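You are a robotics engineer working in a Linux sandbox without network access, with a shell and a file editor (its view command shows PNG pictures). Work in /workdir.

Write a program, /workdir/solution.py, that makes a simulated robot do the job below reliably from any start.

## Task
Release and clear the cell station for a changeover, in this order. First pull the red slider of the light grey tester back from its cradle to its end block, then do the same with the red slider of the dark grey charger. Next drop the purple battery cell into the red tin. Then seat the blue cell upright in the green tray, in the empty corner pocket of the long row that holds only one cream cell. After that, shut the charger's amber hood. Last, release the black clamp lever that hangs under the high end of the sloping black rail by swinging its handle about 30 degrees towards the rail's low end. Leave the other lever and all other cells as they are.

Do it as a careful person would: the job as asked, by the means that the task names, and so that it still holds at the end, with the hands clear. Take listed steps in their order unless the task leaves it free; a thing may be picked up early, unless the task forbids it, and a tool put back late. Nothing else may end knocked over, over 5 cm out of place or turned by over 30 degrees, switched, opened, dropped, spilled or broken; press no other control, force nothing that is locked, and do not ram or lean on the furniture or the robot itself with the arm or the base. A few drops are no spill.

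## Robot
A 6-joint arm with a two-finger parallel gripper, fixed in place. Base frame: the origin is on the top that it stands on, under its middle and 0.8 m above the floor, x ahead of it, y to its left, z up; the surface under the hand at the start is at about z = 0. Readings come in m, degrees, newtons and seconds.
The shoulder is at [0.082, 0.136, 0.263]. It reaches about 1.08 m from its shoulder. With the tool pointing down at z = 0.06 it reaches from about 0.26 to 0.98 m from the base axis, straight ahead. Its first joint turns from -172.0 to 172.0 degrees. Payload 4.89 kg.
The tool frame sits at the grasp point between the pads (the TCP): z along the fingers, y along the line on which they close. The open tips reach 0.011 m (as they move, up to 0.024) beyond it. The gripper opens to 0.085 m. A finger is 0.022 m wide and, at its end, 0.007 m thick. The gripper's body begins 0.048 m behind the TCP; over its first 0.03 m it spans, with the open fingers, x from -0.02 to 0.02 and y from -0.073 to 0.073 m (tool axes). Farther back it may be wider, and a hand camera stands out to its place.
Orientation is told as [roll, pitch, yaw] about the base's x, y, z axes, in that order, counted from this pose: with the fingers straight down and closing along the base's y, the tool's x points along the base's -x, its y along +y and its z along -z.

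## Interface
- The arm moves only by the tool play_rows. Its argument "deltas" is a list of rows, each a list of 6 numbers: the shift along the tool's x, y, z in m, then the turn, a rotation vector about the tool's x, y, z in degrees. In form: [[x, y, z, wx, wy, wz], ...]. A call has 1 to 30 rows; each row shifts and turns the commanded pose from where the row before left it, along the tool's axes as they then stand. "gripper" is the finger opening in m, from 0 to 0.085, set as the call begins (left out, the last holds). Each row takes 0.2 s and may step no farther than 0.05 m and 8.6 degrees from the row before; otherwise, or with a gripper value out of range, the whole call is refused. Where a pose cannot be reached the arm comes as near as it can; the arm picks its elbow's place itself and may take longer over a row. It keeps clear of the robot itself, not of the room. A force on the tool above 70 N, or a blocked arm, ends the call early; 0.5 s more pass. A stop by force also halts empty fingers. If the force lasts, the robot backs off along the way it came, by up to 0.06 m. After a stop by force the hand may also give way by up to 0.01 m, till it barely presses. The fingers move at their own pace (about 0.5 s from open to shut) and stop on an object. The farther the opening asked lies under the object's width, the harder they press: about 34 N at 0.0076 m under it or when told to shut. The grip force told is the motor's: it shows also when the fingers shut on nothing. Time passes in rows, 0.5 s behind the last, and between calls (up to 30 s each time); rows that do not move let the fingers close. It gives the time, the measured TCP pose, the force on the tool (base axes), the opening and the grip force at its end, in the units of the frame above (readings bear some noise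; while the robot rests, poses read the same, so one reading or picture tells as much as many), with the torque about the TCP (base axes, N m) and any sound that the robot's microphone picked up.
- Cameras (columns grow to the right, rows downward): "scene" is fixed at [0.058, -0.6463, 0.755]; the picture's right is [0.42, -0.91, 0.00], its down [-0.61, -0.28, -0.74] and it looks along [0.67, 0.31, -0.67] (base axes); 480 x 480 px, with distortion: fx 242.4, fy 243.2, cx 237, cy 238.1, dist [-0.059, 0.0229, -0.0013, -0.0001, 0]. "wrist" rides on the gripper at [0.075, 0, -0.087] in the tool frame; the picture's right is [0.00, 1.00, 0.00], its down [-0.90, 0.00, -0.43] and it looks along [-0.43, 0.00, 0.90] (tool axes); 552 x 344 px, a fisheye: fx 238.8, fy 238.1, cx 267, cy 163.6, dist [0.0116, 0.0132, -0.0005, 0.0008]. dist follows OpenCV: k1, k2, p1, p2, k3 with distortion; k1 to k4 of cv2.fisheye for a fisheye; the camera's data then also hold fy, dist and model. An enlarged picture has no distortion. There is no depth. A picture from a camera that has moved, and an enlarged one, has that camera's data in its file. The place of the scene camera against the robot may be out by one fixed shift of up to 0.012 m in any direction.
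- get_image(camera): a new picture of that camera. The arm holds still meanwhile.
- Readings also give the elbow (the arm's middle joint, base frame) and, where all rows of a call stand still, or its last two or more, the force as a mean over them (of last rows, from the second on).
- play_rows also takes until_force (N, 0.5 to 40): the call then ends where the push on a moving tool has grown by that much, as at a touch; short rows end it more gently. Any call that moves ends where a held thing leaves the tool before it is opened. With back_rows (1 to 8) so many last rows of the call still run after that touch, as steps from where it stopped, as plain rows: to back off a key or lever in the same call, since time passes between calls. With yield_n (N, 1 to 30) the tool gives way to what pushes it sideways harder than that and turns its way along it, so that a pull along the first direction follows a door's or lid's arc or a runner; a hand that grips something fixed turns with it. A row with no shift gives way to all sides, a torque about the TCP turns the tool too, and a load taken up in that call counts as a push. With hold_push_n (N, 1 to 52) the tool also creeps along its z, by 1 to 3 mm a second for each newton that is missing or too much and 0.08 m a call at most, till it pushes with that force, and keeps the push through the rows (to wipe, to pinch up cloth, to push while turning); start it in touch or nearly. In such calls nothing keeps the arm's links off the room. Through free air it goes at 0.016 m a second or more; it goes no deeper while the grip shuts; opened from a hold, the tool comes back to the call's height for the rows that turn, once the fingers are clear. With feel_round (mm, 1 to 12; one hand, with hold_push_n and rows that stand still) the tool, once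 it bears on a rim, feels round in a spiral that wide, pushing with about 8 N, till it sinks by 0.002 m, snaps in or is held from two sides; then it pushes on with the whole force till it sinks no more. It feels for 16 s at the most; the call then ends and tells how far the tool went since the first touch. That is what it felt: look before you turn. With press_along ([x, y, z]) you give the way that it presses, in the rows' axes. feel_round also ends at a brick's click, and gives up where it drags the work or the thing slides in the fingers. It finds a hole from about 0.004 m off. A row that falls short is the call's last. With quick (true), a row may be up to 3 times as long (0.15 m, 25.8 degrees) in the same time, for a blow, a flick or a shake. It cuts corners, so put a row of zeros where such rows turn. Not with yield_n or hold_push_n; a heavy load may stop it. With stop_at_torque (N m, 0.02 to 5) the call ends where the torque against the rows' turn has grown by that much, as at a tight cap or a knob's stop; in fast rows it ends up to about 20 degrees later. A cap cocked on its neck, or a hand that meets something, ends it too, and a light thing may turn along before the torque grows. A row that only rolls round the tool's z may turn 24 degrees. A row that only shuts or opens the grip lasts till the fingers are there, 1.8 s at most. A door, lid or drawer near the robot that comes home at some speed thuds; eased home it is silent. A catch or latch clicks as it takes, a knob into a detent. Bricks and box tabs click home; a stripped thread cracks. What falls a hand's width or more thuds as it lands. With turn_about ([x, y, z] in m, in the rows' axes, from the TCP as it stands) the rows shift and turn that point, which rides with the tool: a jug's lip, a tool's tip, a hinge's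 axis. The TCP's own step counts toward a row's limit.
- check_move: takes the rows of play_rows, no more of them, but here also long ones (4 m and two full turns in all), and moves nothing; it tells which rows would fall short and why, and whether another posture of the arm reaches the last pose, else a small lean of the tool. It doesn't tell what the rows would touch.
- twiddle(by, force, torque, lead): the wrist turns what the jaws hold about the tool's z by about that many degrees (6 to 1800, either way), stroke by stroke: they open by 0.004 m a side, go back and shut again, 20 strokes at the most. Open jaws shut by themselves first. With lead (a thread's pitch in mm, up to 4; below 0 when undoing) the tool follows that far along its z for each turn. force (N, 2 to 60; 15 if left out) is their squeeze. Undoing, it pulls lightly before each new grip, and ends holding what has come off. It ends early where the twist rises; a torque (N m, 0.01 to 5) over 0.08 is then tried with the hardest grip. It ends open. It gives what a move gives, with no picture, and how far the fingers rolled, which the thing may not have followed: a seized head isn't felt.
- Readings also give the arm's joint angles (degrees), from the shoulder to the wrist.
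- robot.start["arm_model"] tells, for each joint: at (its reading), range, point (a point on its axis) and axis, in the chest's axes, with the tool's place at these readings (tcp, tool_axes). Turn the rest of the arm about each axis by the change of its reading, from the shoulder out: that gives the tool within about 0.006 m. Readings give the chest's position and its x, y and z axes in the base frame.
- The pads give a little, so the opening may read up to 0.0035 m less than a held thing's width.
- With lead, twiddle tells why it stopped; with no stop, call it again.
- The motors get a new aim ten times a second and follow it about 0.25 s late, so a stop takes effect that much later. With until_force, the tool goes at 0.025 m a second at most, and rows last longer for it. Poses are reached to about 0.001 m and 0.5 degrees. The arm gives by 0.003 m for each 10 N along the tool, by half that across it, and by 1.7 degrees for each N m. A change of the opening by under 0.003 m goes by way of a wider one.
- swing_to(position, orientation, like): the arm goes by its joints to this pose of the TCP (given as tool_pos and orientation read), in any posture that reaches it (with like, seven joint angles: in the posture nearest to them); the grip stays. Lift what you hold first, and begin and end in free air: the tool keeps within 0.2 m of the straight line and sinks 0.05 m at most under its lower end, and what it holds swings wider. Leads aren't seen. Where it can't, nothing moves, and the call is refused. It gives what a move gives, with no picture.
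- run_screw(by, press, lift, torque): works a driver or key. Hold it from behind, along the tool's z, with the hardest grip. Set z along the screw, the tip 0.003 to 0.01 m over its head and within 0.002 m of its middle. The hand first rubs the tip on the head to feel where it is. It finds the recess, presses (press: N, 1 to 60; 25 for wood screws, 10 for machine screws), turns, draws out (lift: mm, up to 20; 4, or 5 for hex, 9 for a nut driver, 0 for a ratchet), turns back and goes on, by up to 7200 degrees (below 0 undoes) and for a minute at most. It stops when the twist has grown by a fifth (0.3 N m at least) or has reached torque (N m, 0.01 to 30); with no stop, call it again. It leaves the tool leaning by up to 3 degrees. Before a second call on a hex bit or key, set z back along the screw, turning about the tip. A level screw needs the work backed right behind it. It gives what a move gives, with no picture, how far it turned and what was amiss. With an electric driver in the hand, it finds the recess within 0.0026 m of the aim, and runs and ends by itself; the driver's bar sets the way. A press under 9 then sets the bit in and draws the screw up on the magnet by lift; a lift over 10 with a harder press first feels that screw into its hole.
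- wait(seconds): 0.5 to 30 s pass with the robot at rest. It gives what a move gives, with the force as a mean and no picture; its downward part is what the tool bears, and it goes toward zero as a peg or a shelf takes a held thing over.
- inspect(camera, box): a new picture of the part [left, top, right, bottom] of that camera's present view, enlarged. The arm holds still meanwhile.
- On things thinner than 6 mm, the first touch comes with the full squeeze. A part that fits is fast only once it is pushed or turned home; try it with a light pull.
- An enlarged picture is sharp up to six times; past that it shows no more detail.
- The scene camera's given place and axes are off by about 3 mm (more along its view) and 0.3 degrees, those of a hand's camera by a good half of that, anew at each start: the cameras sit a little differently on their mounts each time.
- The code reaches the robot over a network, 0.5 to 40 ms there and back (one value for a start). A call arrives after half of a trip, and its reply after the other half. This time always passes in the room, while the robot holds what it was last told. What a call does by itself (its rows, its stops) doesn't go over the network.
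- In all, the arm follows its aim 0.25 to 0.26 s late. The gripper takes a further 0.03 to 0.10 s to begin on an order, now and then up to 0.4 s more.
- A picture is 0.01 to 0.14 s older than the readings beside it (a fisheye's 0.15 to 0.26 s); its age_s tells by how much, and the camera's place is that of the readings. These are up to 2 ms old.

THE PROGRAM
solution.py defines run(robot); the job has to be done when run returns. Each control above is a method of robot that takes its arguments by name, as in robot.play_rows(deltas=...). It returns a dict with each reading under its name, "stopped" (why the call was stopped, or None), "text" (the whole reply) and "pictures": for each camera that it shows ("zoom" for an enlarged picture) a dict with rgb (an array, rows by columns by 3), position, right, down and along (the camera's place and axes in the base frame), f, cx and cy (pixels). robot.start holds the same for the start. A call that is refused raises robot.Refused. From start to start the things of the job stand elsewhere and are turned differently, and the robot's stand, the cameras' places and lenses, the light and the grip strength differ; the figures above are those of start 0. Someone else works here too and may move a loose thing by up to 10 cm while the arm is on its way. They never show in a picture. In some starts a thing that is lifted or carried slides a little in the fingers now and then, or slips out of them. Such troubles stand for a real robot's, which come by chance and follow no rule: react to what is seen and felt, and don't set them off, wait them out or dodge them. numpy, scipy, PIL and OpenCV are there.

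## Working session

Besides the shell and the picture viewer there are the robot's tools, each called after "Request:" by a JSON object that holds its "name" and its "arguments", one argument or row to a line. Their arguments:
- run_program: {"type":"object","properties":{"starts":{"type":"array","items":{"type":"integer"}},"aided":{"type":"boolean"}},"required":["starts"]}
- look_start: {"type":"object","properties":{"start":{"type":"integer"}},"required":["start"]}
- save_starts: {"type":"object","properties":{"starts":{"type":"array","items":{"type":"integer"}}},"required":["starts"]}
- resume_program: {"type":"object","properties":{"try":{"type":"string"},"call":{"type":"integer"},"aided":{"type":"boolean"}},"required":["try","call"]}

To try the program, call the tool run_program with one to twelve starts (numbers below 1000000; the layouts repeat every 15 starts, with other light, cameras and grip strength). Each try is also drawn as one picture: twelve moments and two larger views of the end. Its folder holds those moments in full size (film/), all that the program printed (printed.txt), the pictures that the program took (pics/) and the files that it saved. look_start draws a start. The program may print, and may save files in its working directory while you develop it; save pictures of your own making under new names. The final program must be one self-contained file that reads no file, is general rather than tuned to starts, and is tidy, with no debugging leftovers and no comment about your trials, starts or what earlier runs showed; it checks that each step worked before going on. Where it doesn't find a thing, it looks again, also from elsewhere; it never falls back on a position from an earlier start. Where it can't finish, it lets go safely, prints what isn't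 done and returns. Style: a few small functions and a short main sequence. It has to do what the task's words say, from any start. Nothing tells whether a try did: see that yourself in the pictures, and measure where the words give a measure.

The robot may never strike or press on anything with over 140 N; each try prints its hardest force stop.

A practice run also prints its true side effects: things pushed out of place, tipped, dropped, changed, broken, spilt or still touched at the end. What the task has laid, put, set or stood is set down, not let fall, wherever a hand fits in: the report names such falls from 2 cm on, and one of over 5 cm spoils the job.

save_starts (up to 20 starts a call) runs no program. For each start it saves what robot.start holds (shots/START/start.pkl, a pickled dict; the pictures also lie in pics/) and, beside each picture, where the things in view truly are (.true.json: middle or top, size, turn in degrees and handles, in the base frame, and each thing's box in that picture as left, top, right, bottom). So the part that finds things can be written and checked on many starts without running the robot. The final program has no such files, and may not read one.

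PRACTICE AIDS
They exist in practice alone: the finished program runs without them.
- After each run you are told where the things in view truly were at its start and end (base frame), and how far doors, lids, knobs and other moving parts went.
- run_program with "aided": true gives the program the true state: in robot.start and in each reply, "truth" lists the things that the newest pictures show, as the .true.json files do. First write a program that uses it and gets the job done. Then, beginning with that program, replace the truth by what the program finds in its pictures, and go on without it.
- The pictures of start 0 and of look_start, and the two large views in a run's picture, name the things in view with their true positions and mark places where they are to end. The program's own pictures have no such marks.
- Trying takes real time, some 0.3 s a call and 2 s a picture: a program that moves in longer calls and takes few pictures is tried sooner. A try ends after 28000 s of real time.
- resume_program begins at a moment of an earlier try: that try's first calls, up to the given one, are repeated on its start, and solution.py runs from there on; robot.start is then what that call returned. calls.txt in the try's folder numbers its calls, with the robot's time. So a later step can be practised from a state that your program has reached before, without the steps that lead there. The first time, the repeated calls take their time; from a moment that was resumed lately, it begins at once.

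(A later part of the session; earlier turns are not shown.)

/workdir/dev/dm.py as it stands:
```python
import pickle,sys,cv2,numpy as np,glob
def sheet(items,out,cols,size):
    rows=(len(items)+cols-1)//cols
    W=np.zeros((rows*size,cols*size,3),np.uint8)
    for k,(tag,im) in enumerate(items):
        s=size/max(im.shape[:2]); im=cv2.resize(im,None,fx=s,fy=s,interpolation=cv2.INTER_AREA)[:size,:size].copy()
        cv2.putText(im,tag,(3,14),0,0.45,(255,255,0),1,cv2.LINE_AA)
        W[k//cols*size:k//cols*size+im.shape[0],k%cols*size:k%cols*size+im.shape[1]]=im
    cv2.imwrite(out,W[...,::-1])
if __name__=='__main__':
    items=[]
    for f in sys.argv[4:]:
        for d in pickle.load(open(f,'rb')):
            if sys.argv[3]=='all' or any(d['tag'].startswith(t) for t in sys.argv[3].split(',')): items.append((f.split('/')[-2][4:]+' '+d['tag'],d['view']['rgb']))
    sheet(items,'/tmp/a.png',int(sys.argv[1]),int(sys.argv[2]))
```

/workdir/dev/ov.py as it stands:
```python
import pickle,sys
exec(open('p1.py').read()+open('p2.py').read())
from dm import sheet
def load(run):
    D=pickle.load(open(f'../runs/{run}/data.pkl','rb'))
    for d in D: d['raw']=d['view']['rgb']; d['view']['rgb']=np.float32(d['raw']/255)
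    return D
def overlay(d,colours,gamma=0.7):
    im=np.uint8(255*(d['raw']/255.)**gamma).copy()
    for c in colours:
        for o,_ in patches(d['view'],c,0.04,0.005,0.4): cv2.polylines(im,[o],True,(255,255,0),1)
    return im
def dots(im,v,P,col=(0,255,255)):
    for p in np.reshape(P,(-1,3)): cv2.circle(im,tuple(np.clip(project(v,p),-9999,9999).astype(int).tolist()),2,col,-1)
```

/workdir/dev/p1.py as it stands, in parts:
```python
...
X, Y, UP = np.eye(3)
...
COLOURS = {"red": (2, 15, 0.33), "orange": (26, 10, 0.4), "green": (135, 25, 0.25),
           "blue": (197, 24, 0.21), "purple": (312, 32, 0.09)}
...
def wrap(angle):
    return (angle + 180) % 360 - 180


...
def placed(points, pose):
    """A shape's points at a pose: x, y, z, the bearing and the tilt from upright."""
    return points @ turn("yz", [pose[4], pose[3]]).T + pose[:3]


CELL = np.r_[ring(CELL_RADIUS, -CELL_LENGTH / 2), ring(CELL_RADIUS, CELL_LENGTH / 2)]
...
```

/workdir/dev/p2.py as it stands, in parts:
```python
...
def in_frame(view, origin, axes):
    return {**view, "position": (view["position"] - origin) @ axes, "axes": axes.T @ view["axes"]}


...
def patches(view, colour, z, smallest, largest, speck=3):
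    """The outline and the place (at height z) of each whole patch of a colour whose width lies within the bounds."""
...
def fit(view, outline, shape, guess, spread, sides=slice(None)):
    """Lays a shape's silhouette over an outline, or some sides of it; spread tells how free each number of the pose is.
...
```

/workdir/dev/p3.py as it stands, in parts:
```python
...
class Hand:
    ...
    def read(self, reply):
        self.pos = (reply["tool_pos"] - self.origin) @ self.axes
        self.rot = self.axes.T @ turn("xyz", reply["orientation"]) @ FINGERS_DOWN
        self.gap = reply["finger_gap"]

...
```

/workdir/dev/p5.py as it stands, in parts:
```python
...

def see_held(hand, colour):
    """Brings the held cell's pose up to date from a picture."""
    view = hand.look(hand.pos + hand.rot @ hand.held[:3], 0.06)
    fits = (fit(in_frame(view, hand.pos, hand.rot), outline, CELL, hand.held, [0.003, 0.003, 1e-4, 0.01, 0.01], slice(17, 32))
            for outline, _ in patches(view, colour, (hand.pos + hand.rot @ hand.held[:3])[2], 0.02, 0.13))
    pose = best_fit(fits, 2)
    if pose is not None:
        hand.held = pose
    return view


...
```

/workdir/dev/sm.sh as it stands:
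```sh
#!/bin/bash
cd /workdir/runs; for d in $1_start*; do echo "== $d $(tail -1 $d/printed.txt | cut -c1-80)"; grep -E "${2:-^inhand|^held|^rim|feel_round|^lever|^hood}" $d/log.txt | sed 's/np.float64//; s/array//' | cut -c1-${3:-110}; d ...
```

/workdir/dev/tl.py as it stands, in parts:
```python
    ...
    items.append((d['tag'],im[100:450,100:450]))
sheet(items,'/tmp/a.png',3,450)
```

Request:
{"name": "run_program", "arguments": {
  "starts": [6,8,9,10,11,12,13,14,21],
  "aided": true
}}

```text
start 6: the program ran to its end; ended at 199 s after 152 calls; force stops 0; side effects: none; picture: runs/017_start6/film.png
truly, at the start (base frame, m): red tester probe middle [0.268, -0.732, 0.056], slid to 0.013 (shut 0.0, open 0.013); red charger probe middle [0.06, -0.529, 0.056], slid to 0.013 (shut 0.0, open 0.013); purple returned cell middle [-0.026, -0.834, 0.035], turned -85.0 degrees; red reject tin middle [0.35, -0.405, 0.048], turned 125.0 degrees; blue returned cell middle [0.091, -0.687, 0.035], turned -45.0 degrees; green finished tray pocket one top [0.366, -0.795, 0.003], turned -45.0 degrees; amber charger hood middle [0.077, -0.456, 0.093], turned to 80.0 degrees (shut 0.0, open 80.0); left black clamp lever middle [0.682, -0.752, 0.209], turned to -0.0 degrees (shut 0.0, open 32.0); orange charge button middle [0.119, -0.585, 0.045], slid to -0.0 (shut 0.0, open 0.003); black charge dial middle [0.159, -0.517, 0.049], turned to 0.0 degrees (shut 0.0, open 90.0)
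truly, at the end (base frame, m): red tester probe middle [0.278, -0.741, 0.056], slid to 0.0001 (shut 0.0, open 0.013); red charger probe middle [0.069, -0.538, 0.056], slid to 0.0003 (shut 0.0, open 0.013); purple returned cell middle [0.347, -0.403, 0.015], turned 20.0 degrees; red reject tin middle [0.351, -0.406, 0.048], turned 125.0 degrees; blue returned cell middle [0.367, -0.795, 0.038], turned -54.0 degrees; green finished tray pocket one top [0.366, -0.795, 0.003], turned -45.0 degrees; amber charger hood middle [0.034, -0.5, 0.077], turned to 5.2 degrees (shut 0.0, open 80.0); left black clamp lever middle [0.69, -0.76, 0.213], turned to 32.0 degrees (shut 0.0, open 32.0); new cell middle [0.487, -0.833, 0.038], turned 174.0 degrees; new cell middle [0.514, -0.86, 0.038], turned 91.0 degrees; new cell middle [0.46, -0.86, 0.038], turned -65.0 degrees; new cell middle [0.487, -0.887, 0.038], turned 139.0 degrees; labelled cell middle [0.447, -0.768, 0.038], turned -116.0 degrees; labelled cell middle [0.473, -0.742, 0.038], turned -91.0 degrees; new cell middle [0.514, -0.913, 0.038], turned -54.0 degrees; black infeed tray middle [0.514, -0.887, 0.013], turned -45.0 degrees
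truly, parts that move: red tester probe slides from 0 (shut) to 13 (open) mm: 13 at the start, 0.1 to 13 on the way, 0.1 at the end; red charger probe slides from 0 (shut) to 13 (open) mm: 13 at the start, 0.3 to 13 on the way, 0.3 at the end; amber charger hood turns from 0 (shut) to 80 (open) degrees: 80 at the start, 5.2 to 80 on the way, 5.2 at the end; left black clamp lever turns from 0 (shut) to 32 (open) degrees: -0 at the start, -0 to 32 on the way, 32 at the end; orange charge button slides from 0 (shut) to 3 (open) mm: -0 at the start, -0 to -0 on the way, -0 at the end; black charge dial turns from 0 (shut) to 90 (open) degrees: 0 at the start, 0 to 0 on the way, 0 at the end; charger contact pin slides from 0 (shut) to 4 (open) mm: -0 at the start, -0 to -0 on the way, -0 at the end; tester contact pin slides from 0 (shut) to 4 (open) mm: -0 at the start, -0 to -0 on the way, -0 at the end
All steps are done.

start 8: the program ran to its end; ended at 198 s after 146 calls; force stops 0; side effects: none; picture: runs/017_start8/film.png
truly, at the start (base frame, m): red tester probe middle [0.707, -0.378, 0.056], slid to 0.013 (shut 0.0, open 0.013); red charger probe middle [0.416, -0.382, 0.056], slid to 0.013 (shut 0.0, open 0.013); purple returned cell middle [0.899, -0.514, 0.035], turned -178.0 degrees; red reject tin middle [0.558, -0.151, 0.048], turned -146.0 degrees; blue returned cell middle [0.55, -0.443, 0.035], turned 0.0 degrees; green finished tray pocket one top [0.821, -0.325, 0.003], turned 0.0 degrees; amber charger hood middle [0.377, -0.318, 0.093], turned to 80.0 degrees (shut 0.0, open 80.0); left black clamp lever middle [1.014, -0.1, 0.209], turned to -0.0 degrees (shut 0.0, open 32.0); labelled cell middle [0.821,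 -0.211, 0.038], turned 63.0 degrees; green test button middle [0.728, -0.297, 0.045], slid to -0.0 (shut 0.0, open 0.003); labelled cell middle [0.859, -0.211, 0.038], turned -46.0 degrees; black charge dial middle [0.478, -0.303, 0.049], turned to 0.0 degrees (shut 0.0, open 90.0); labelled cell middle [0.859, -0.249, 0.038], turned -71.0 degrees; green finished tray middle [0.84, -0.268, 0.013], turned 0.0 degrees
truly, at the end (base frame, m): red tester probe middle [0.72, -0.378, 0.056], slid to 0.0001 (shut 0.0, open 0.013); red charger probe middle [0.429, -0.382, 0.056], slid to 0.0 (shut 0.0, open 0.013); red reject tin middle [0.559, -0.15, 0.048], turned -146.0 degrees; blue returned cell middle [0.82, -0.325, 0.038], turned -23.0 degrees; green finished tray pocket one top [0.821, -0.325, 0.003], turned 0.0 degrees; amber charger hood middle [0.377, -0.382, 0.073], turned to -0.0 degrees (shut 0.0, open 80.0); left black clamp lever middle [1.025, -0.1, 0.213], turned to 32.0 degrees (shut 0.0, open 32.0); new cell middle [0.933, -0.266, 0.038], turned -141.0 degrees; new cell middle [0.971, -0.266, 0.038], turned 136.0 degrees; new cell middle [0.933, -0.304, 0.038], turned -20.0 degrees; new cell middle [0.971, -0.304, 0.038], turned -176.0 degrees; new cell middle [1.009, -0.304, 0.038], turned -9.0 degrees; labelled cell middle [0.859, -0.249, 0.038], turned -71.0 degrees; labelled cell middle [0.859, -0.211, 0.038], turned -46.0 degrees; new cell middle [1.047, -0.304, 0.038], turned 29.0 degrees; black infeed tray middle [0.99, -0.285, 0.013], turned 0.0 degrees
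truly, parts that move: red tester probe slides from 0 (shut) to 13 (open) mm: 13 at the start, 0.1 to 13 on the way, 0.1 at the end; red charger probe slides from 0 (shut) to 13 (open) mm: 13 at the start, 0 to 13 on the way, 0 at the end; amber charger hood turns from 0 (shut) to 80 (open) degrees: 80 at the start, -0 to 80 on the way, -0 at the end; left black clamp lever turns from 0 (shut) to 32 (open) degrees: -0 at the start, -0 to 32 on the way, 32 at the end; green test button slides from 0 (shut) to 3 (open) mm: -0 at the start, -0 to -0 on the way, -0 at the end; black charge dial turns from 0 (shut) to 90 (open) degrees: 0 at the start, 0 to 0 on the way, 0 at the end; orange charge button slides from 0 (shut) to 3 (open) mm: -0 at the start, -0 to -0 on the way, -0 at the end; charger contact pin slides from 0 (shut) to 4 (open) mm: -0 at the start, -0 to -0 on the way, -0 at the end
All steps are done.

start 9: the program ran to its end; ended at 218 s after 157 calls; force stops 0; side effects: none; picture: runs/017_start9/film.png
truly, at the start (base frame, m): red tester probe middle [0.697, 0.233, 0.056], slid to 0.013 (shut 0.0, open 0.013); red charger probe middle [0.494, 0.024, 0.056], slid to 0.013 (shut 0.0, open 0.013); purple returned cell middle [0.709, 0.03, 0.035], turned 105.0 degrees; red reject tin middle [0.349, 0.338, 0.048], turned 39.0 degrees; blue returned cell middle [0.645, 0.062, 0.035], turned 45.0 degrees; green finished tray pocket one top [0.753, 0.337, 0.003], turned 45.0 degrees; amber charger hood middle [0.421, 0.042, 0.093], turned to 80.0 degrees (shut 0.0, open 80.0); left black clamp lever middle [0.717, 0.646, 0.209], turned to -0.0 degrees (shut 0.0, open 32.0)
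truly, at the end (base frame, m): red tester probe middle [0.706, 0.242, 0.056], slid to 0.0 (shut 0.0, open 0.013); red charger probe middle [0.503, 0.033, 0.056], slid to 0.0001 (shut 0.0, open 0.013); red reject tin middle [0.349, 0.338, 0.048], turned 39.0 degrees; blue returned cell middle [0.758, 0.338, 0.038], turned 68.0 degrees; amber charger hood middle [0.466, -0.004, 0.073], turned to -0.0 degrees (shut 0.0, open 80.0); left black clamp lever middle [0.725, 0.654, 0.213], turned to 32.0 degrees (shut 0.0, open 32.0); new cell middle [0.791, 0.458, 0.038], turned -96.0 degrees; new cell middle [0.818, 0.485, 0.038], turned -179.0 degrees; new cell middle [0.818, 0.431, 0.038], turned 24.0 degrees; new cell middle [0.844, 0.458, 0.038], turned -131.0 degrees; labelled cell middle [0.731, 0.42, 0.038], turned -27.0 degrees; new cell middle [0.871, 0.485, 0.038], turned 36.0 degrees; labelled cell middle [0.704, 0.447, 0.038], turned -2.0 degrees; new cell middle [0.898, 0.512, 0.038], turned 74.0 degrees; black infeed tray middle [0.844, 0.485, 0.013], turned 45.0 degrees; labelled cell middle [0.676, 0.42, 0.038], turned 107.0 degrees
truly, parts that move: red tester probe slides from 0 (shut) to 13 (open) mm: 13 at the start, 0 to 13 on the way, 0 at the end; red charger probe slides from 0 (shut) to 13 (open) mm: 13 at the start, 0.1 to 13 on the way, 0.1 at the end; amber charger hood turns from 0 (shut) to 80 (open) degrees: 80 at the start, -0 to 80 on the way, -0 at the end; left black clamp lever turns from 0 (shut) to 32 (open) degrees: -0 at the start, -0 to 32 on the way, 32 at the end; charger contact pin slides from 0 (shut) to 4 (open) mm: -0 at the start, -0 to -0 on the way, -0 at the end; green test button slides from 0 (shut) to 3 (open) mm: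 -0 at the start, -0 to -0 on the way, -0 at the end; orange charge button slides from 0 (shut) to 3 (open) mm: -0 at the start, -0 to -0 on the way, -0 at the end; black charge dial turns from 0 (shut) to 90 (open) degrees: 0 at the start, 0 to 0 on the way, 0 at the end
All steps are done.

start 10: the program ran to its end; ended at 200 s after 143 calls; force stops 0; side effects: none; picture: runs/017_start10/film.png
truly, at the start (base frame, m): red tester probe middle [0.707, -0.328, 0.056], slid to 0.013 (shut 0.0, open 0.013); red charger probe middle [0.416, -0.332, 0.056], slid to 0.013 (shut 0.0, open 0.013); purple returned cell middle [0.751, -0.532, 0.035], turned -170.0 degrees; red reject tin middle [0.558, -0.127, 0.048], turned 139.0 degrees; blue returned cell middle [0.55, -0.438, 0.035], turned 0.0 degrees; green finished tray pocket one top [0.821, -0.32, 0.003], turned 0.0 degrees; amber charger hood middle [0.377, -0.268, 0.093], turned to 80.0 degrees (shut 0.0, open 80.0); left black clamp lever middle [1.014, -0.05, 0.209], turned to -0.0 degrees (shut 0.0, open 32.0); black charge dial middle [0.478, -0.253, 0.049], turned to 0.0 degrees (shut 0.0, open 90.0); orange charge button middle [0.498, -0.33, 0.045], slid to -0.0 (shut 0.0, open 0.003); green test button middle [0.728, -0.247, 0.045], slid to -0.0 (shut 0.0, open 0.003); charger contact pin middle [0.321, -0.332, 0.054], slid to -0.0 (shut 0.0, open 0.004); labelled cell middle [0.821, -0.206, 0.038], turned 63.0 degrees; labelled cell middle [0.859, -0.244, 0.038], turned -71.0 degrees; labelled cell middle [0.859, -0.206, 0.038], turned -46.0 degrees; green finished tray middle [0.84, -0.263, 0.013], turned 0.0 degrees
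truly, at the end (base frame, m): red tester probe middle [0.72, -0.328, 0.056], slid to 0.0 (shut 0.0, open 0.013); red charger probe middle [0.429, -0.332, 0.056], slid to 0.0001 (shut 0.0, open 0.013); red reject tin middle [0.559, -0.128, 0.048], turned 139.0 degrees; amber charger hood middle [0.377, -0.332, 0.073], turned to -0.0 degrees (shut 0.0, open 80.0); left black clamp lever middle [1.025, -0.05, 0.213], turned to 32.0 degrees (shut 0.0, open 32.0); new cell middle [0.933, -0.261, 0.038], turned -141.0 degrees; new cell middle [0.971, -0.261, 0.038], turned 136.0 degrees; new cell middle [0.933, -0.299, 0.038], turned -20.0 degrees; new cell middle [0.971, -0.299, 0.038], turned -176.0 degrees; labelled cell middle [0.859, -0.206, 0.038], turned -46.0 degrees; labelled cell middle [0.859, -0.244, 0.038], turned -71.0 degrees; new cell middle [1.009, -0.299, 0.038], turned -9.0 degrees; black infeed tray middle [0.99, -0.28, 0.013], turned 0.0 degrees; labelled cell middle [0.821, -0.206, 0.038], turned 63.0 degrees; new cell middle [1.047, -0.299, 0.038], turned 29.0 degrees; green finished tray middle [0.84, -0.263, 0.013], turned 0.0 degrees
truly, parts that move: red tester probe slides from 0 (shut) to 13 (open) mm: 13 at the start, 0 to 13 on the way, 0 at the end; red charger probe slides from 0 (shut) to 13 (open) mm: 13 at the start, 0.1 to 13 on the way, 0.1 at the end; amber charger hood turns from 0 (shut) to 80 (open) degrees: 80 at the start, -0 to 80 on the way, -0 at the end; left black clamp lever turns from 0 (shut) to 32 (open) degrees: -0 at the start, -0 to 32 on the way, 32 at the end; black charge dial turns from 0 (shut) to 90 (open) degrees: 0 at the start, 0 to 0 on the way, 0 at the end; orange charge button slides from 0 (shut)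 to 3 (open) mm: -0 at the start, -0 to -0 on the way, -0 at the end; green test button slides from 0 (shut) to 3 (open) mm: -0 at the start, -0 to -0 on the way, -0 at the end; charger contact pin slides from 0 (shut) to 4 (open) mm: -0 at the start, -0 to -0 on the way, -0 at the end
All steps are done.

start 11: the program ran to its end; ended at 205 s after 156 calls; force stops 0; side effects: none; picture: runs/017_start11/film.png
truly, at the start (base frame, m): red tester probe middle [0.707, -0.378, 0.056], slid to 0.013 (shut 0.0, open 0.013); red charger probe middle [0.416, -0.382, 0.056], slid to 0.013 (shut 0.0, open 0.013); purple returned cell middle [0.508, -0.557, 0.035], turned 172.0 degrees; red reject tin middle [0.543, -0.183, 0.048], turned -80.0 degrees; blue returned cell middle [0.55, -0.453, 0.035], turned 0.0 degrees; green finished tray pocket one top [0.821, -0.335, 0.003], turned 0.0 degrees; amber charger hood middle [0.377, -0.318, 0.093], turned to 80.0 degrees (shut 0.0, open 80.0); left black clamp lever middle [1.014, -0.1, 0.209], turned to -0.0 degrees (shut 0.0, open 32.0)
truly, at the end (base frame, m): red tester probe middle [0.72, -0.378, 0.056], slid to 0.0 (shut 0.0, open 0.013); red charger probe middle [0.429, -0.382, 0.056], slid to 0.0 (shut 0.0, open 0.013); purple returned cell middle [0.541, -0.182, 0.039], turned 168.0 degrees; red reject tin middle [0.543, -0.183, 0.048], turned -80.0 degrees; blue returned cell middle [0.82, -0.334, 0.038], turned 36.0 degrees; green finished tray pocket one top [0.821, -0.335, 0.003], turned 0.0 degrees; amber charger hood middle [0.377, -0.382, 0.073], turned to -0.0 degrees (shut 0.0, open 80.0); left black clamp lever middle [1.025, -0.1, 0.213], turned to 32.0 degrees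 (shut 0.0, open 32.0); new cell middle [0.933, -0.276, 0.038], turned -141.0 degrees; new cell middle [0.971, -0.276, 0.038], turned 136.0 degrees; new cell middle [0.933, -0.314, 0.038], turned -20.0 degrees; new cell middle [0.971, -0.314, 0.038], turned -176.0 degrees; new cell middle [1.009, -0.314, 0.038], turned -9.0 degrees; labelled cell middle [0.859, -0.259, 0.038], turned -71.0 degrees; labelled cell middle [0.859, -0.221, 0.038], turned -46.0 degrees; new cell middle [1.047, -0.314, 0.038], turned 29.0 degrees
truly, parts that move: red tester probe slides from 0 (shut) to 13 (open) mm: 13 at the start, 0 to 13 on the way, 0 at the end; red charger probe slides from 0 (shut) to 13 (open) mm: 13 at the start, 0 to 13 on the way, 0 at the end; amber charger hood turns from 0 (shut) to 80 (open) degrees: 80 at the start, -0 to 80 on the way, -0 at the end; left black clamp lever turns from 0 (shut) to 32 (open) degrees: -0 at the start, -0 to 32 on the way, 32 at the end; green test button slides from 0 (shut) to 3 (open) mm: -0 at the start, -0 to -0 on the way, -0 at the end; orange charge button slides from 0 (shut) to 3 (open) mm: -0 at the start, -0 to -0 on the way, -0 at the end; black charge dial turns from 0 (shut) to 90 (open) degrees: 0 at the start, 0 to 0 on the way, 0 at the end; tester contact pin slides from 0 (shut) to 4 (open) mm: -0 at the start, -0 to -0 on the way, -0 at the end
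All steps are done.

start 12: the program ran to its end; ended at 198 s after 146 calls; force stops 0; side effects: none; picture: runs/017_start12/film.png
truly, at the start (base frame, m): red tester probe middle [0.707, -0.328, 0.056], slid to 0.013 (shut 0.0, open 0.013); red charger probe middle [0.416, -0.332, 0.056], slid to 0.013 (shut 0.0, open 0.013); purple returned cell middle [0.588, -0.427, 0.035], turned 14.0 degrees; red reject tin middle [0.535, 0.043, 0.048], turned -26.0 degrees; blue returned cell middle [0.55, -0.423, 0.035], turned 0.0 degrees; green finished tray pocket one top [0.821, -0.305, 0.003], turned 0.0 degrees; amber charger hood middle [0.377, -0.268, 0.093], turned to 80.0 degrees (shut 0.0, open 80.0); left black clamp lever middle [1.014, -0.05, 0.209], turned to -0.0 degrees (shut 0.0, open 32.0); green test button middle [0.728, -0.247, 0.045], slid to -0.0 (shut 0.0, open 0.003); labelled cell middle [0.821, -0.191, 0.038], turned 63.0 degrees; black charge dial middle [0.478, -0.253, 0.049], turned to 0.0 degrees (shut 0.0, open 90.0); labelled cell middle [0.859, -0.191, 0.038], turned -46.0 degrees; labelled cell middle [0.859, -0.229, 0.038], turned -71.0 degrees; orange charge button middle [0.498, -0.33, 0.045], slid to -0.0 (shut 0.0, open 0.003); green finished tray middle [0.84, -0.248, 0.013], turned 0.0 degrees
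truly, at the end (base frame, m): red tester probe middle [0.72, -0.328, 0.056], slid to 0.0 (shut 0.0, open 0.013); red charger probe middle [0.429, -0.332, 0.056], slid to 0.0003 (shut 0.0, open 0.013); purple returned cell middle [0.534, 0.043, 0.039], turned 7.0 degrees; red reject tin middle [0.535, 0.043, 0.048], turned -26.0 degrees; blue returned cell middle [0.821, -0.305, 0.038], turned -24.0 degrees; green finished tray pocket one top [0.821, -0.305, 0.003], turned 0.0 degrees; amber charger hood middle [0.377, -0.332, 0.073], turned to -0.0 degrees (shut 0.0, open 80.0); left black clamp lever middle [1.025, -0.05, 0.213], turned to 32.0 degrees (shut 0.0, open 32.0); new cell middle [0.933, -0.246, 0.038], turned -141.0 degrees; new cell middle [0.971, -0.246, 0.038], turned 136.0 degrees; new cell middle [0.933, -0.284, 0.038], turned -20.0 degrees; new cell middle [0.971, -0.284, 0.038], turned -176.0 degrees; labelled cell middle [0.859, -0.229, 0.038], turned -71.0 degrees; new cell middle [1.009, -0.284, 0.038], turned -9.0 degrees; labelled cell middle [0.859, -0.191, 0.038], turned -46.0 degrees; black infeed tray middle [0.99, -0.265, 0.013], turned 0.0 degrees
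truly, parts that move: red tester probe slides from 0 (shut) to 13 (open) mm: 13 at the start, 0 to 13 on the way, 0 at the end; red charger probe slides from 0 (shut) to 13 (open) mm: 13 at the start, 0.3 to 13 on the way, 0.3 at the end; amber charger hood turns from 0 (shut) to 80 (open) degrees: 80 at the start, -0 to 80 on the way, -0 at the end; left black clamp lever turns from 0 (shut) to 32 (open) degrees: -0 at the start, -0 to 32 on the way, 32 at the end; green test button slides from 0 (shut) to 3 (open) mm: -0 at the start, -0 to -0 on the way, -0 at the end; black charge dial turns from 0 (shut) to 90 (open) degrees: 0 at the start, 0 to 0 on the way, 0 at the end; orange charge button slides from 0 (shut) to 3 (open) mm: -0 at the start, -0 to -0 on the way, -0 at the end; charger contact pin slides from 0 (shut) to 4 (open) mm: -0 at the start, -0 to -0 on the way, -0 at the end
All steps are done.

start 13: the program ran to its end; ended at 204 s after 154 calls; force stops 0; side effects: none; picture: runs/017_start13/film.png
truly, at the start (base frame, m): red tester probe middle [0.607, -0.328, 0.056], slid to 0.013 (shut 0.0, open 0.013); red charger probe middle [0.316, -0.332, 0.056], slid to 0.013 (shut 0.0, open 0.013); purple returned cell middle [0.421, -0.517, 0.035], turned 54.0 degrees; red reject tin middle [0.586, -0.112, 0.048], turned -88.0 degrees; blue returned cell middle [0.45, -0.372, 0.035], turned 0.0 degrees; green finished tray pocket one top [0.721, -0.254, 0.003], turned 0.0 degrees; amber charger hood middle [0.277, -0.268, 0.093], turned to 80.0 degrees (shut 0.0, open 80.0); left black clamp lever middle [0.914, -0.05, 0.209], turned to -0.0 degrees (shut 0.0, open 32.0); black charge dial middle [0.378, -0.253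, 0.049], turned to 0.0 degrees (shut 0.0, open 90.0); orange charge button middle [0.398, -0.33, 0.045], slid to -0.0 (shut 0.0, open 0.003); green test button middle [0.628, -0.247, 0.045], slid to -0.0 (shut 0.0, open 0.003); charger contact pin middle [0.221, -0.332, 0.054], slid to -0.0 (shut 0.0, open 0.004); labelled cell middle [0.721, -0.14, 0.038], turned 63.0 degrees; labelled cell middle [0.759, -0.178, 0.038], turned -71.0 degrees; green finished tray middle [0.74, -0.197, 0.013], turned 0.0 degrees; labelled cell middle [0.759, -0.14, 0.038], turned -46.0 degrees
truly, at the end (base frame, m): red tester probe middle [0.62, -0.328, 0.056], slid to 0.0002 (shut 0.0, open 0.013); red charger probe middle [0.329, -0.332, 0.056], slid to 0.0001 (shut 0.0, open 0.013); red reject tin middle [0.585, -0.111, 0.048], turned -88.0 degrees; blue returned cell middle [0.722, -0.254, 0.038], turned 9.0 degrees; green finished tray pocket one top [0.721, -0.254, 0.003], turned 0.0 degrees; amber charger hood middle [0.277, -0.332, 0.073], turned to -0.0 degrees (shut 0.0, open 80.0); left black clamp lever middle [0.925, -0.05, 0.213], turned to 32.0 degrees (shut 0.0, open 32.0); new cell middle [0.833, -0.233, 0.038], turned -20.0 degrees; new cell middle [0.833, -0.195, 0.038], turned -141.0 degrees; new cell middle [0.871, -0.233, 0.038], turned -176.0 degrees; new cell middle [0.871, -0.195, 0.038], turned 136.0 degrees; new cell middle [0.909, -0.233, 0.038], turned -9.0 degrees; labelled cell middle [0.759, -0.178, 0.038], turned -71.0 degrees; new cell middle [0.947, -0.233, 0.038], turned 29.0 degrees; black infeed tray middle [0.89, -0.214, 0.013], turned 0.0 degrees; labelled cell middle [0.759, -0.14, 0.038], turned -46.0 degrees
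truly, parts that move: red tester probe slides from 0 (shut) to 13 (open) mm: 13 at the start, 0.2 to 13 on the way, 0.2 at the end; red charger probe slides from 0 (shut) to 13 (open) mm: 13 at the start, 0.1 to 13 on the way, 0.1 at the end; amber charger hood turns from 0 (shut) to 80 (open) degrees: 80 at the start, -0 to 80 on the way, -0 at the end; left black clamp lever turns from 0 (shut) to 32 (open) degrees: -0 at the start, -0 to 32 on the way, 32 at the end; black charge dial turns from 0 (shut) to 90 (open) degrees: 0 at the start, 0 to 0 on the way, 0 at the end; orange charge button slides from 0 (shut) to 3 (open) mm: -0 at the start, -0 to -0 on the way, -0 at the end; green test button slides from 0 (shut) to 3 (open) mm: -0 at the start, -0 to -0 on the way, -0 at the end; charger contact pin slides from 0 (shut) to 4 (open) mm: -0 at the start, -0 to -0 on the way, -0 at the end
All steps are done.

start 14: the program ran to its end; ended at 209 s after 145 calls; force stops 0; side effects: none; picture: runs/017_start14/film.png
truly, at the start (base frame, m): red tester probe middle [0.607, -0.328, 0.056], slid to 0.013 (shut 0.0, open 0.013); red charger probe middle [0.316, -0.332, 0.056], slid to 0.013 (shut 0.0, open 0.013); purple returned cell middle [0.559, -0.397, 0.035], turned 117.0 degrees; red reject tin middle [0.416, 0.08, 0.048], turned -68.0 degrees; blue returned cell middle [0.45, -0.384, 0.035], turned 0.0 degrees; green finished tray pocket one top [0.721, -0.266, 0.003], turned 0.0 degrees; amber charger hood middle [0.277, -0.268, 0.093], turned to 80.0 degrees (shut 0.0, open 80.0); left black clamp lever middle [0.914, -0.05, 0.209], turned to -0.0 degrees (shut 0.0, open 32.0); labelled cell middle [0.721, -0.152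, 0.038], turned 63.0 degrees; labelled cell middle [0.759, -0.152, 0.038], turned -46.0 degrees; green test button middle [0.628, -0.247, 0.045], slid to -0.0 (shut 0.0, open 0.003); labelled cell middle [0.759, -0.19, 0.038], turned -71.0 degrees; green finished tray middle [0.74, -0.209, 0.013], turned 0.0 degrees; black charge dial middle [0.378, -0.253, 0.049], turned to 0.0 degrees (shut 0.0, open 90.0); new cell middle [0.833, -0.207, 0.038], turned -141.0 degrees
truly, at the end (base frame, m): red tester probe middle [0.62, -0.328, 0.056], slid to 0.0001 (shut 0.0, open 0.013); red charger probe middle [0.329, -0.332, 0.056], slid to -0.0 (shut 0.0, open 0.013); purple returned cell middle [0.415, 0.079, 0.039], turned -158.0 degrees; red reject tin middle [0.416, 0.08, 0.048], turned -68.0 degrees; blue returned cell middle [0.724, -0.261, 0.038], turned 11.0 degrees; green finished tray pocket one top [0.723, -0.262, 0.003], turned -1.0 degrees; amber charger hood middle [0.277, -0.332, 0.073], turned to -0.0 degrees (shut 0.0, open 80.0); left black clamp lever middle [0.925, -0.05, 0.213], turned to 32.0 degrees (shut 0.0, open 32.0); new cell middle [0.833, -0.207, 0.038], turned -141.0 degrees; new cell middle [0.871, -0.207, 0.038], turned 136.0 degrees; new cell middle [0.833, -0.245, 0.038], turned -20.0 degrees; new cell middle [0.871, -0.245, 0.038], turned -176.0 degrees; new cell middle [0.909, -0.245, 0.038], turned -9.0 degrees; labelled cell middle [0.762, -0.186, 0.038], turned -72.0 degrees; new cell middle [0.947, -0.245, 0.038], turned 29.0 degrees; black infeed tray middle [0.89, -0.226, 0.013], turned 0.0 degrees
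truly, parts that move: red tester probe slides from 0 (shut) to 13 (open) mm: 13 at the start, 0.1 to 13 on the way, 0.1 at the end; red charger probe slides from 0 (shut) to 13 (open) mm: 13 at the start, -0 to 13 on the way, -0 at the end; amber charger hood turns from 0 (shut) to 80 (open) degrees: 80 at the start, -0 to 80 on the way, -0 at the end; left black clamp lever turns from 0 (shut) to 32 (open) degrees: -0 at the start, -0 to 32 on the way, 32 at the end; green test button slides from 0 (shut) to 3 (open) mm: -0 at the start, -0 to -0 on the way, -0 at the end; black charge dial turns from 0 (shut) to 90 (open) degrees: 0 at the start, 0 to 0 on the way, 0 at the end; tester contact pin slides from 0 (shut) to 4 (open) mm: -0 at the start, -0 to -0 on the way, -0 at the end; orange charge button slides from 0 (shut) to 3 (open) mm: -0 at the start, -0 to -0 on the way, -0 at the end
All steps are done.

start 21: the program ran to its end; ended at 205 s after 154 calls; force stops 0; side effects: none; picture: runs/017_start21/film.png
truly, at the start (base frame, m): red tester probe middle [0.268, -0.732, 0.056], slid to 0.013 (shut 0.0, open 0.013); red charger probe middle [0.06, -0.529, 0.056], slid to 0.013 (shut 0.0, open 0.013); purple returned cell middle [-0.026, -0.834, 0.035], turned -85.0 degrees; red reject tin middle [0.35, -0.405, 0.048], turned 125.0 degrees; blue returned cell middle [0.091, -0.687, 0.035], turned -45.0 degrees; green finished tray pocket one top [0.366, -0.795, 0.003], turned -45.0 degrees; amber charger hood middle [0.077, -0.456, 0.093], turned to 80.0 degrees (shut 0.0, open 80.0); left black clamp lever middle [0.682, -0.752, 0.209], turned to -0.0 degrees (shut 0.0, open 32.0)
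truly, at the end (base frame, m): red tester probe middle [0.278, -0.741, 0.056], slid to 0.0001 (shut 0.0, open 0.013); red charger probe middle [0.069, -0.538, 0.056], slid to 0.0 (shut 0.0, open 0.013); purple returned cell middle [0.34, -0.408, 0.015], turned 17.0 degrees; red reject tin middle [0.351, -0.406, 0.048], turned 125.0 degrees; blue returned cell middle [0.366, -0.796, 0.038], turned -55.0 degrees; green finished tray pocket one top [0.366, -0.796, 0.003], turned -45.0 degrees; amber charger hood middle [0.032, -0.502, 0.073], turned to -0.0 degrees (shut 0.0, open 80.0); left black clamp lever middle [0.69, -0.76, 0.213], turned to 32.0 degrees (shut 0.0, open 32.0); new cell middle [0.487, -0.833, 0.038], turned 174.0 degrees; new cell middle [0.514, -0.86, 0.038], turned 91.0 degrees; new cell middle [0.46, -0.86, 0.038], turned -65.0 degrees; new cell middle [0.487, -0.887, 0.038], turned 139.0 degrees; labelled cell middle [0.447, -0.769, 0.038], turned -116.0 degrees; labelled cell middle [0.473, -0.742, 0.038], turned -91.0 degrees; new cell middle [0.514, -0.913, 0.038], turned -54.0 degrees; black infeed tray middle [0.514, -0.887, 0.013], turned -45.0 degrees
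truly, parts that move: red tester probe slides from 0 (shut) to 13 (open) mm: 13 at the start, 0.1 to 13 on the way, 0.1 at the end; red charger probe slides from 0 (shut) to 13 (open) mm: 13 at the start, 0 to 13 on the way, 0 at the end; amber charger hood turns from 0 (shut) to 80 (open) degrees: 80 at the start, -0 to 80 on the way, -0 at the end; left black clamp lever turns from 0 (shut) to 32 (open) degrees: -0 at the start, -0 to 32 on the way, 32 at the end; green test button slides from 0 (shut) to 3 (open) mm: -0 at the start, -0 to -0 on the way, -0 at the end; black charge dial turns from 0 (shut) to 90 (open) degrees: 0 at the start, 0 to 0 on the way, 0 at the end; top left drawer slides from 0 (shut) to 380 (open) mm: 0 at the start, 0 to 0 on the way, 0 at the end; orange charge button slides from 0 (shut) to 3 (open) mm: -0 at the start, -0 to -0 on the way, -0 at the end
All steps are done.
```

```bash
cd /workdir/dev; sed -n '/sight_hood/,$p' ../runs/017_start6/log.txt | head -24 | cut -c1-170;  sed -n '/sight_hood/,$p' ../runs/017_start21/log.txt | head -20 | cut -c1-170; ./sm.sh 017 '^inhand|^held|^rim|feel_round|^lever|^hood' 100 | awk '/^inhand/{if(!($0 in s)){s[$0]=1}} {print}' | grep -v '^inhand' | paste -sd' ' | sed 's/== /\n/g; s/  */ /g'
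```

```text
 look 23 sight_hood wrist
hood 80
  check no would fall short: row 5, 6 (row 5: the arm would meet the robot's body; short by 0.064 m and 19.0 degrees; ano
  #126 t152 1 {'gripper': 0.03} [-291.6  -30.1  222.1] e [-0.4  1.2 -0.2] F [0.1 0.6 1.2] g 0.03 j -106 -61 
  #127 t154 7  [-304.8   41.7  210.3] e [0.5 0.5 0.6] F [1.  0.3 0. ] g 0.03 j -98 -52 
  #128 t158 16 {'until_force': 5} [-325.8   49.   153.6] e [ 0.1 -0.  -0.3] F [ 0.8 -0.2  0.1] g 0.03 j -99 -53 
  #129 t159 1 {'gripper': 0.016} [-325.8   49.   153.6] e [ 0.  -0.  -0.2] F [ 1.1 -0.2 -0.3] g 0.02 j -99 -53 
  #130 t164 20  [-326.3  -60.3   92.5] e [-0.4 -1.   1.1] F [ 0.8 -3.   1.9] g 0.02 j -111 -79 
  #131 t165 23 {'until_force': 5} [-326.1  -63.    85.9] e [-0.3  5.2 23.5] F [-0.1 -3.1  1.3] g 0.02 j -112 -80 stopped in row 6: touch
  #132 t167 5  [-309.  -103.8  106.8] e [-0.   1.7 -0.3] F [-0.8 -0.2 -0.4] g 0.02 j -112 -80 
 choose [-291.   -31.6  222.3] head 0 lean 0 room 70
  #134 t168 5  [-309.4 -104.1  175.4] e [-0.4  0.9  0.4] F [ 0.7 -0.1 -0.6] g 0.02 j -112 -80 
  #135 t172 15  [-291.1  -30.7  222.3] e [-0.1  0.9  0. ] F [ 1.1 -0.2  0.1] g 0.02 j -106 -61 
 look 24 sight_hood wrist
hood 4
  #137 t173 1 {'gripper': 0.085} [-291.   -30.6  222.2] e [ 0.1  0.8 -0.1] F [ 0.8  0.7 -0.5] g 0.09 j -106 -61 
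  #138 t177 17  [239.4 112.1 228.1] e [0.4 1.1 0.6] F [-0.4  0.1 -0.6] g 0.09 j -82 -84 
 look 25 sight wrist
  #140 t179 6  [196.9 204.1 230.8] e [0.2 0.5 0.3] F [-0.1  0.1 -0.2] g 0.09 j -78 -59 
 look 26 sight wrist
lever (6, np.float64(-0.006))
  #142 t181 4  [196.9 203.8 230.8] e [0.2 0.2 0.3] F [-0.2  0.5 -0.5] g 0.09 j -78 -59 
  #143 t182 1 {'gripper': 0} [197.  203.9 230.7] e [0.2 0.2 0.1] F [0.4 0.4 1.1] g 0.0 j -78 -59 
  #144 t187 14 {'until_force': 5} [262.5 264.2 177.1] e [0.1 0.5 0.6] F [-0.1  0.1 -0.4] g 0.0 j -72 -50 
 look 23 sight_hood wrist
hood 79
  check no would fall short: row 5, 6 (row 5: the arm would meet the robot's body; short by 0.066 m and 20.0 degrees; ano
  #128 t155 1 {'gripper': 0.03} [-291.1  -31.   222.3] e [-0.1  0.5 -0. ] F [ 0.3 -0.1  0.2] g 0.03 j -106 -61 
  #129 t157 7  [-305.8   39.   210.9] e [-0.5  0.4  1.1] F [-0.7 -0.6  1.3] g 0.03 j -98 -53 
  #130 t161 16 {'until_force': 5} [-326.3   47.7  153.6] e [-0.4  0.6 -0.5] F [ 0.1 -0.5 -0.4] g 0.03 j -99 -54 
  #131 t162 1 {'gripper': 0.016} [-326.3   47.7  153.6] e [-0.3  0.4 -0.3] F [-0.4 -0.8 -0.3] g 0.02 j -99 -54 
  #132 t166 20  [-326.   -59.8   92.7] e [-0.1 -0.5  1.3] F [-0.1 -3.4  3.2] g 0.02 j -111 -79 
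  #133 t170 23 {'until_force': 5} [-326.4  -66.5   76.2] e [-0.6  1.7 13.8] F [ 0.5 -2.2  2.9] g 0.02 j -112 -82 stopped in row 16: touch heard: thud
  #134 t171 5  [-309.8 -109.1   93.1] e [-0.1  1.6 -0.4] F [-0.2  0.1 -0.3] g 0.02 j -112 -82 
 choose [-291.   -31.6  222.3] head 0 lean 0 room 70
  #136 t173 6  [-308.9 -109.2  173.7] e [ 0.9  1.1 -1.3] F [-0.5 -0.1 -0.3] g 0.02 j -112 -82 
  #137 t177 15  [-291.   -30.5  222.4] e [0.  1.1 0.1] F [-0.7 -0.3  0.1] g 0.02 j -106 -62 
 look 24 sight_hood wrist
hood -2
  #139 t178 1 {'gripper': 0.085} [-290.9  -30.6  222.4] e [0.1 0.8 0.1] F [-0.1 -0.5  0.2] g 0.09 j -106 -61 
  #140 t182 17  [239.4 112.5 226.4] e [ 0.4  1.5 -1.1] F [-0.3  0.   1.6] g 0.09 j -82 -84 
 look 25 sight wrist
  #142 t184 6  [196.2 205.  229.4] e [-0.6  1.3 -1.1] F [ 0.6 -0.3 -0.2] g 0.09 j -78 -59 
 look 26 sight wrist

017_start10 All steps are done. held [ 0.5 -0.3 29.8 -0. 179.8] 0.05 ('truth', ([ 1.5, -0.2, 29.7]), 0) rim [113.7 9.1 26. ] shift [1.8 1. 0. ] [ 1.1 0. 23. ] hood 79 hood -4 lever (6, (-0.006)) lever (34, (-0.002999999999999999)) 
017_start11 All steps are done. held [ -0.6 0.5 30.6 -0. 179.9] 0.05 ('truth', ([-0.9, -0.7, 30.3]), 0) rim [113. 43.7 26. ] shift [0.8 0.5 0. ] [ 0.1 1. 23. ] hood 79 hood -10 lever (4, (-0.004)) lever (32, (-0.002)) 
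017_start12 All steps are done. held [ 0.6 1. 30.2 0. 180. ] 0.04 ('truth', ([ 1. , 0.2, 29.7]), 0) rim [113. 24. 26.] shift [0.5 1.3 0. ] [ 0.4 1.4 23. ] hood 80 hood -4 lever (2, (-0.002)) lever (34, (-0.002999999999999999)) 
017_start13 All steps are done. held [ 0.8 -1. 28.7 -0. 179.9] 0.08 ('truth', ([-0.1, -0.2, 30.6]), 0) rim [112.1 73.9 26. ] shift [-1. -0.5 0. ] [ 0. -0.7 23. ] hood 79 hood -5 lever (2, (-0.002)) lever (34, (-0.002999999999999999)) 
017_start14 All steps are done. held [ 0.9 -0.8 29.6 -0. -179.8] 0.06 ('truth', ([ 1.9, -0.6, 29.5]), 1) rim [113. 62.4 26. ] shift [0.5 0.3 0. ] [ 0.8 -0.3 23. ] #107 t150 5 {'hold_push_n': 8, 'feel_round': 5} [117.3 67.8 67.6] e [ 1.6 4.9 -22.9] F [-2.6 hood 79 hood 0 lever (6, (-0.005)) lever (34, (-0.002999999999999999)) 
017_start21 All steps are done. held [ 8. -1. 29.7 -0. 179.9] 0.15 ('truth', ([ 3.5, 0.3, 33.3]), 5) rim [112.3 24.2 26. ] shift [-2.5 0.3 0. ] [-1.3 -0.2 23. ] hood 79 hood -2 lever (2, (0.0)) lever (36, (-0.006)) 
017_start6 All steps are done. held [ -0.3 -1.2 29.2 -0. 180. ] 0.06 ('truth', ([-0. , 0.3, 29.5]), 0) rim [113.7 23.9 26. ] shift [0.8 0.8 0. ] [ 0.3 -0.6 23. ] hood 80 hood 4 lever (6, (-0.006)) lever (34, (-0.0010000000000000009)) 
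017_start8 All steps are done. held [ 1.2 -0.1 29.2 -0. 180. ] 0.11 ('truth', ([-0.9, 0. , 32.2]), 0) rim [112.3 53.4 26. ] shift [-1.3 0. 0. ] [-1.2 1. 23. ] hood 80 hood -3 lever (2, (0.0)) lever (34, (-0.0010000000000000009)) 
017_start9 All steps are done. held [ -2.1 -0.2 29.9 0. 179.8] 0.09 ('truth', ([-1.8, 0.1, 29.7]), 0) rim [112.5 34. 26. ] shift [-2. -0.5 0. ] [-0.4 -0.2 23. ] #119 t158 5 {'hold_push_n': 8, 'feel_round': 5} [114.9 32.6 67.6] e [ 5.4 -2.7 -22.8] F [0.8 3 hood 79 hood -3 lever (2, (-0.002999999999999999)) lever (34, (-0.004))
```

```bash
cd /workdir/dev; ./sm.sh 017 '^inhand' 100 | sed 's/  */ /g' | cut -d']' -f1- | awk '{$1=""; print}' | paste -sd' ' | sed 's/ 017/\n017/g; s/truth//g' | cut -c1-420
```

```text
017_start10 All steps are done.  [ 10.2 -0. 27.7 0. -160. ]  [11. -0.2 26.8] 20  [ -0.5 -0. 29.8 0. 179.8]  [ 1.6 0.5 29.4] 12  [ -0.5 -0. 29.8 0. 179.8]  [ 1.5 -0.2 29.7] 0  [ -0.5 -0. 29.8 0. 179.8]  [ 1.5 -0.2 29.7] 0 
017_start11 All steps are done.  [ 0.5 0. 29.8 0. -179.8]  [-0.4 -0. 29.8] 0  [ -0.4 -0. 30.6 0. 179.9]  [-1.6 -0.1 30.1] 0  [ -0.4 -0. 30.6 0. 179.9]  [-0.8 -0.2 30.8] 0  [ -0.4 -0. 30.6 0. 179.9]  [-1.5 -0.2 30.1] 0  [ -0.4 -0. 30.6 0. 179.9]  [-1.4 0.5 30.4] 20  [ -0.4 -0. 30.6 0. 179.9]  [-1.1 0. 30.3] 20  [ -0.4 -0. 30.6 0. 179.9]  [-0.6 -0.3 30.1] 12  [ -0.4 -0. 30.6 0. 179.9]  [-1.7 -0.2 30.3] 0  [ -0.4 -0. 30
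017_start12 All steps are done.  [ 0.4 -0. 30.4 0. 180. ]  [ 0.9 0.5 30.4] 0  [ 0.4 -0. 30.4 0. 180. ]  [ 0.9 0.1 29.8] 0  [ 0.1 -0. 30.2 0. 180. ]  [-0. 0.2 30.3] 12  [ 0.1 -0. 30.2 0. 180. ]  [ 1. 0.2 29.7] 0  [ 0.1 -0. 30.2 0. 180. ]  [ 1. 0.2 29.7] 0 
017_start13 All steps are done.  [-10.7 -0. 27.7 0. 159.9]  [-10.8 0. 29.4] 18  [-10.7 -0. 27.7 0. 159.9]  [-11. 0.6 29. ] 18  [ 0.2 0. 28.7 0. 179.9]  [-0.1 -0.1 29. ] 0  [ 0.2 0. 28.7 0. 179.9]  [ 0.1 0.2 29.2] 0  [ 0.2 0. 28.7 0. 179.9]  [-0.5 -0.3 28.7] 0  [ 0.2 0. 28.7 0. 179.9]  [ 0. -0.3 28.8] 0  [ 0.2 0. 28.7 0. 179.9]  [-0.3 -0. 28.5] 0  [ 0.2 0. 28.7 0. 179.9]  [-0.1 -0.2 30.6] 0  [ 0.2 0. 28.7 0. 179.9]  [
017_start14 All steps are done.  [ 0.3 -0. 28.3 0. 180. ]  [ 0.7 -0.3 29.4] 0  [ 0.3 -0. 28.3 0. 180. ]  [ 0.7 -0.3 29. ] 0  [ 0.4 0. 29.6 0. -179.8]  [ 1.4 0.3 30.1] 0  [ 0.4 0. 29.6 0. -179.8]  [ 1.9 -0.6 29.5] 1  [ 0.4 0. 29.6 0. -179.8]  [ 1.9 -0.6 29.5] 1 
017_start21 All steps are done.  [ 9.9 0. 27.7 0. -159.8]  [10.9 0.3 27. ] 21  [ 0.2 -0. 29.7 0. 179.9]  [-0.8 -0.1 29.2] 0  [ 0.2 -0. 29.7 0. 179.9]  [-0.6 0.3 29.3] 0  [ 0.2 -0. 29.7 0. 179.9]  [ 0.6 0.1 30.8] 23  [ 0.2 -0. 29.7 0. 179.9]  [ 3.5 0.3 32.3] 5  [ 0.2 -0. 29.7 0. 179.9]  [ 3.5 0.3 33.3] 5 
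017_start6 All steps are done.  [ 9.8 -0. 28.1 0. -160. ]  [ 9.9 0.4 27.9] 20  [ 0. 0. 29.2 0. 180. ]  [ 0.4 0.1 29.6] 0  [ 0. 0. 29.2 0. 180. ]  [-0.5 -0.3 28.7] 1  [ 0. 0. 29.2 0. 180. ]  [-0.1 -0.6 29.2] 24  [ 0. 0. 29.2 0. 180. ]  [-0. 0.3 29.5] 0  [ 0. 0. 29.2 0. 180. ]  [-0. 0.3 29.5] 0 
017_start8 All steps are done.  [ 16.6 -0. 25.2 0. -145. ]  [17.1 -0.1 24.6] 35  [ 16.6 -0. 25.2 0. -145. ]  [16.8 -0.3 24.4] 35  [ 0.1 0. 29.2 0. 180. ]  [-1.1 0.2 29. ] 12  [ 0.1 0. 29.2 0. 180. ]  [-0.9 0. 32.2] 0  [ 0.1 0. 29.2 0. 180. ]  [-0.9 0. 32.2] 0 
017_start9 All steps are done.  [ 1.3 0. 29.8 0. -179.9]  [ 0.9 -0.6 29.1] 0  [ 1.3 0. 29.8 0. -179.9]  [ 0.4 -0.5 29.7] 1  [ -1.5 0. 29.9 0. 179.8]  [-2.4 -0.2 29.5] 12  [ -1.5 0. 29.9 0. 179.8]  [-2. -0.6 30. ] 12  [ -1.5 0. 29.9 0. 179.8]  [-1.8 0.1 29.7] 0  [ -1.5 0. 29.9 0. 179.8]  [-1.8 0.1 29.7] 0
```

```bash
cd /workdir/dev; grep -c thud ../runs/01[457]*/log.txt | tr '\n' ' ' | sed 's/..\/runs\///g; s/\/log.txt//g'; echo; cat > tv4.py <<'E'
exec(open('ov.py').read())
import glob
np.set_printoptions(suppress=True,precision=1,linewidth=200)
COLOURS['pale blue']=(203,28,0.11)
items=[]
for f in sorted(glob.glob('../runs/01[457]*/data.pkl')):
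    r=f.split('/')[-2]; D=load(r)
    for d in D:
        if 'see_held' in d['tag']:
            v=d['view']; h=d['held']; T=d['T']['blue returned cell']; t=(np.array(T['centre'])-d['origin'])@d['axes']; t=(t-d['pos'])@d['rot']
            items.append((r,overlay(d,['pale blue'])[60:460,76:476]))
            for o,_ in patches(v,'pale blue',(d['pos']+d['rot']@h[:3])[2],0.02,0.13):
                g=h.copy(); top=placed(0.027*UP,h); g[:3]=top
                m,p=fit(in_frame(v,d['pos'],d['rot']),o,CELL-0.027*UP,g,[0.0005,0.003,0.003,0.01,5],np.r_[4:13,19:30])
                p[:3]=placed(-0.027*UP,p)
                print(f'{r} {1000*h[:3]} -> {1000*p[:3]} tilt {wrap(p[4]-180):.1f} {m:.2f} truth {1000*t} {T.get("tilt")}')
sheet(items,'/tmp/a.png',8,200)
E
python3 tv4.py
```

```text
014_start0:0 014_start2:1 015_start1:1 015_start13:0 015_start3:0 015_start4:0 015_start5:1 015_start6:0 015_start7:1 017_start10:1 017_start11:0 017_start12:1 017_start13:1 017_start14:1 017_start21:1 017_start6:0 017_start8:1 017_start9:1 
014_start0 [ 0.6 -0.  28.5] -> [-14.6  -0.4  25.3] tilt -33.3 7.09 truth [-0.6  0.3 29.5] 1
014_start0 [ 0.6 -0.  28.5] -> [ 0.5 -1.2 29.6] tilt -0.1 0.58 truth [-0.6  0.3 29.5] 1
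014_start2 [-0.9 -0.  30. ] -> [-16.4  -0.2  25. ] tilt -34.5 7.63 truth [ 0.4 -0.1 31. ] 0
014_start2 [-0.9 -0.  30. ] -> [ 0.2 -0.4 28.3] tilt 2.3 0.54 truth [ 0.4 -0.1 31. ] 0
015_start1 [-0.7 -0.  29.3] -> [-16.2   0.7  24.6] tilt -34.5 7.26 truth [-1.7  0.2 30.7] 0
015_start1 [-0.7 -0.  29.3] -> [-1.3  0.2 29.9] tilt -1.5 0.52 truth [-1.7  0.2 30.7] 0
015_start3 [-0.2  0.  29.8] -> [-0.9 -0.3 31. ] tilt -1.7 0.35 truth [-0.7 -0.1 29.8] 0
015_start4 [-0.3  0.  29.7] -> [-0.1 -0.1 28.8] tilt 0.4 0.46 truth [-0.5 -0.1 29.5] 0
015_start5 [-0.6  0.  29.9] -> [-0.4 -1.3 30.4] tilt -0.0 0.52 truth [ 1.2  0.1 29.8] 1
015_start7 [-0.6  0.  30.5] -> [-0.7 -0.6 30.8] tilt -0.3 0.37 truth [-0.2 -0.  30.8] 0
017_start10 [-0.5 -0.  29.8] -> [-0.2 -0.4 30.4] tilt 0.5 0.54 truth [ 1.5 -0.2 29.7] 0
017_start11 [-0.4 -0.  30.6] -> [-16.5   0.5  24.4] tilt -35.9 7.50 truth [-0.9 -0.7 30.3] 0
017_start11 [-0.4 -0.  30.6] -> [-0.2  0.4 28.9] tilt 0.4 0.50 truth [-0.9 -0.7 30.3] 0
017_start12 [ 0.1 -0.  30.2] -> [ 0.5  1.1 29.3] tilt 0.8 0.50 truth [ 1.   0.2 29.7] 0
017_start13 [ 0.2  0.  28.7] -> [ 0.5 -1.2 28.5] tilt 0.6 0.50 truth [-0.1 -0.2 30.6] 0
017_start14 [ 0.4  0.  29.6] -> [ 0.7 -0.9 29. ] tilt 0.9 0.39 truth [ 1.9 -0.6 29.5] 1
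017_start21 [ 0.2 -0.  29.7] -> [ 3.1 -0.8 34.7] tilt 5.7 0.42 truth [ 3.5  0.3 33.3] 5
017_start6 [ 0.   0.  29.2] -> [ 0.2 -1.1 27.5] tilt 0.4 0.44 truth [-0.   0.3 29.5] 0
017_start8 [ 0.1  0.  29.2] -> [ 0.1 -0.3 32.4] tilt -0.3 0.51 truth [-0.9  0.  32.2] 0
017_start9 [-1.5  0.  29.9] -> [-1.7 -0.3 29.4] tilt -0.6 0.48 truth [-1.8  0.1 29.7] 0
```

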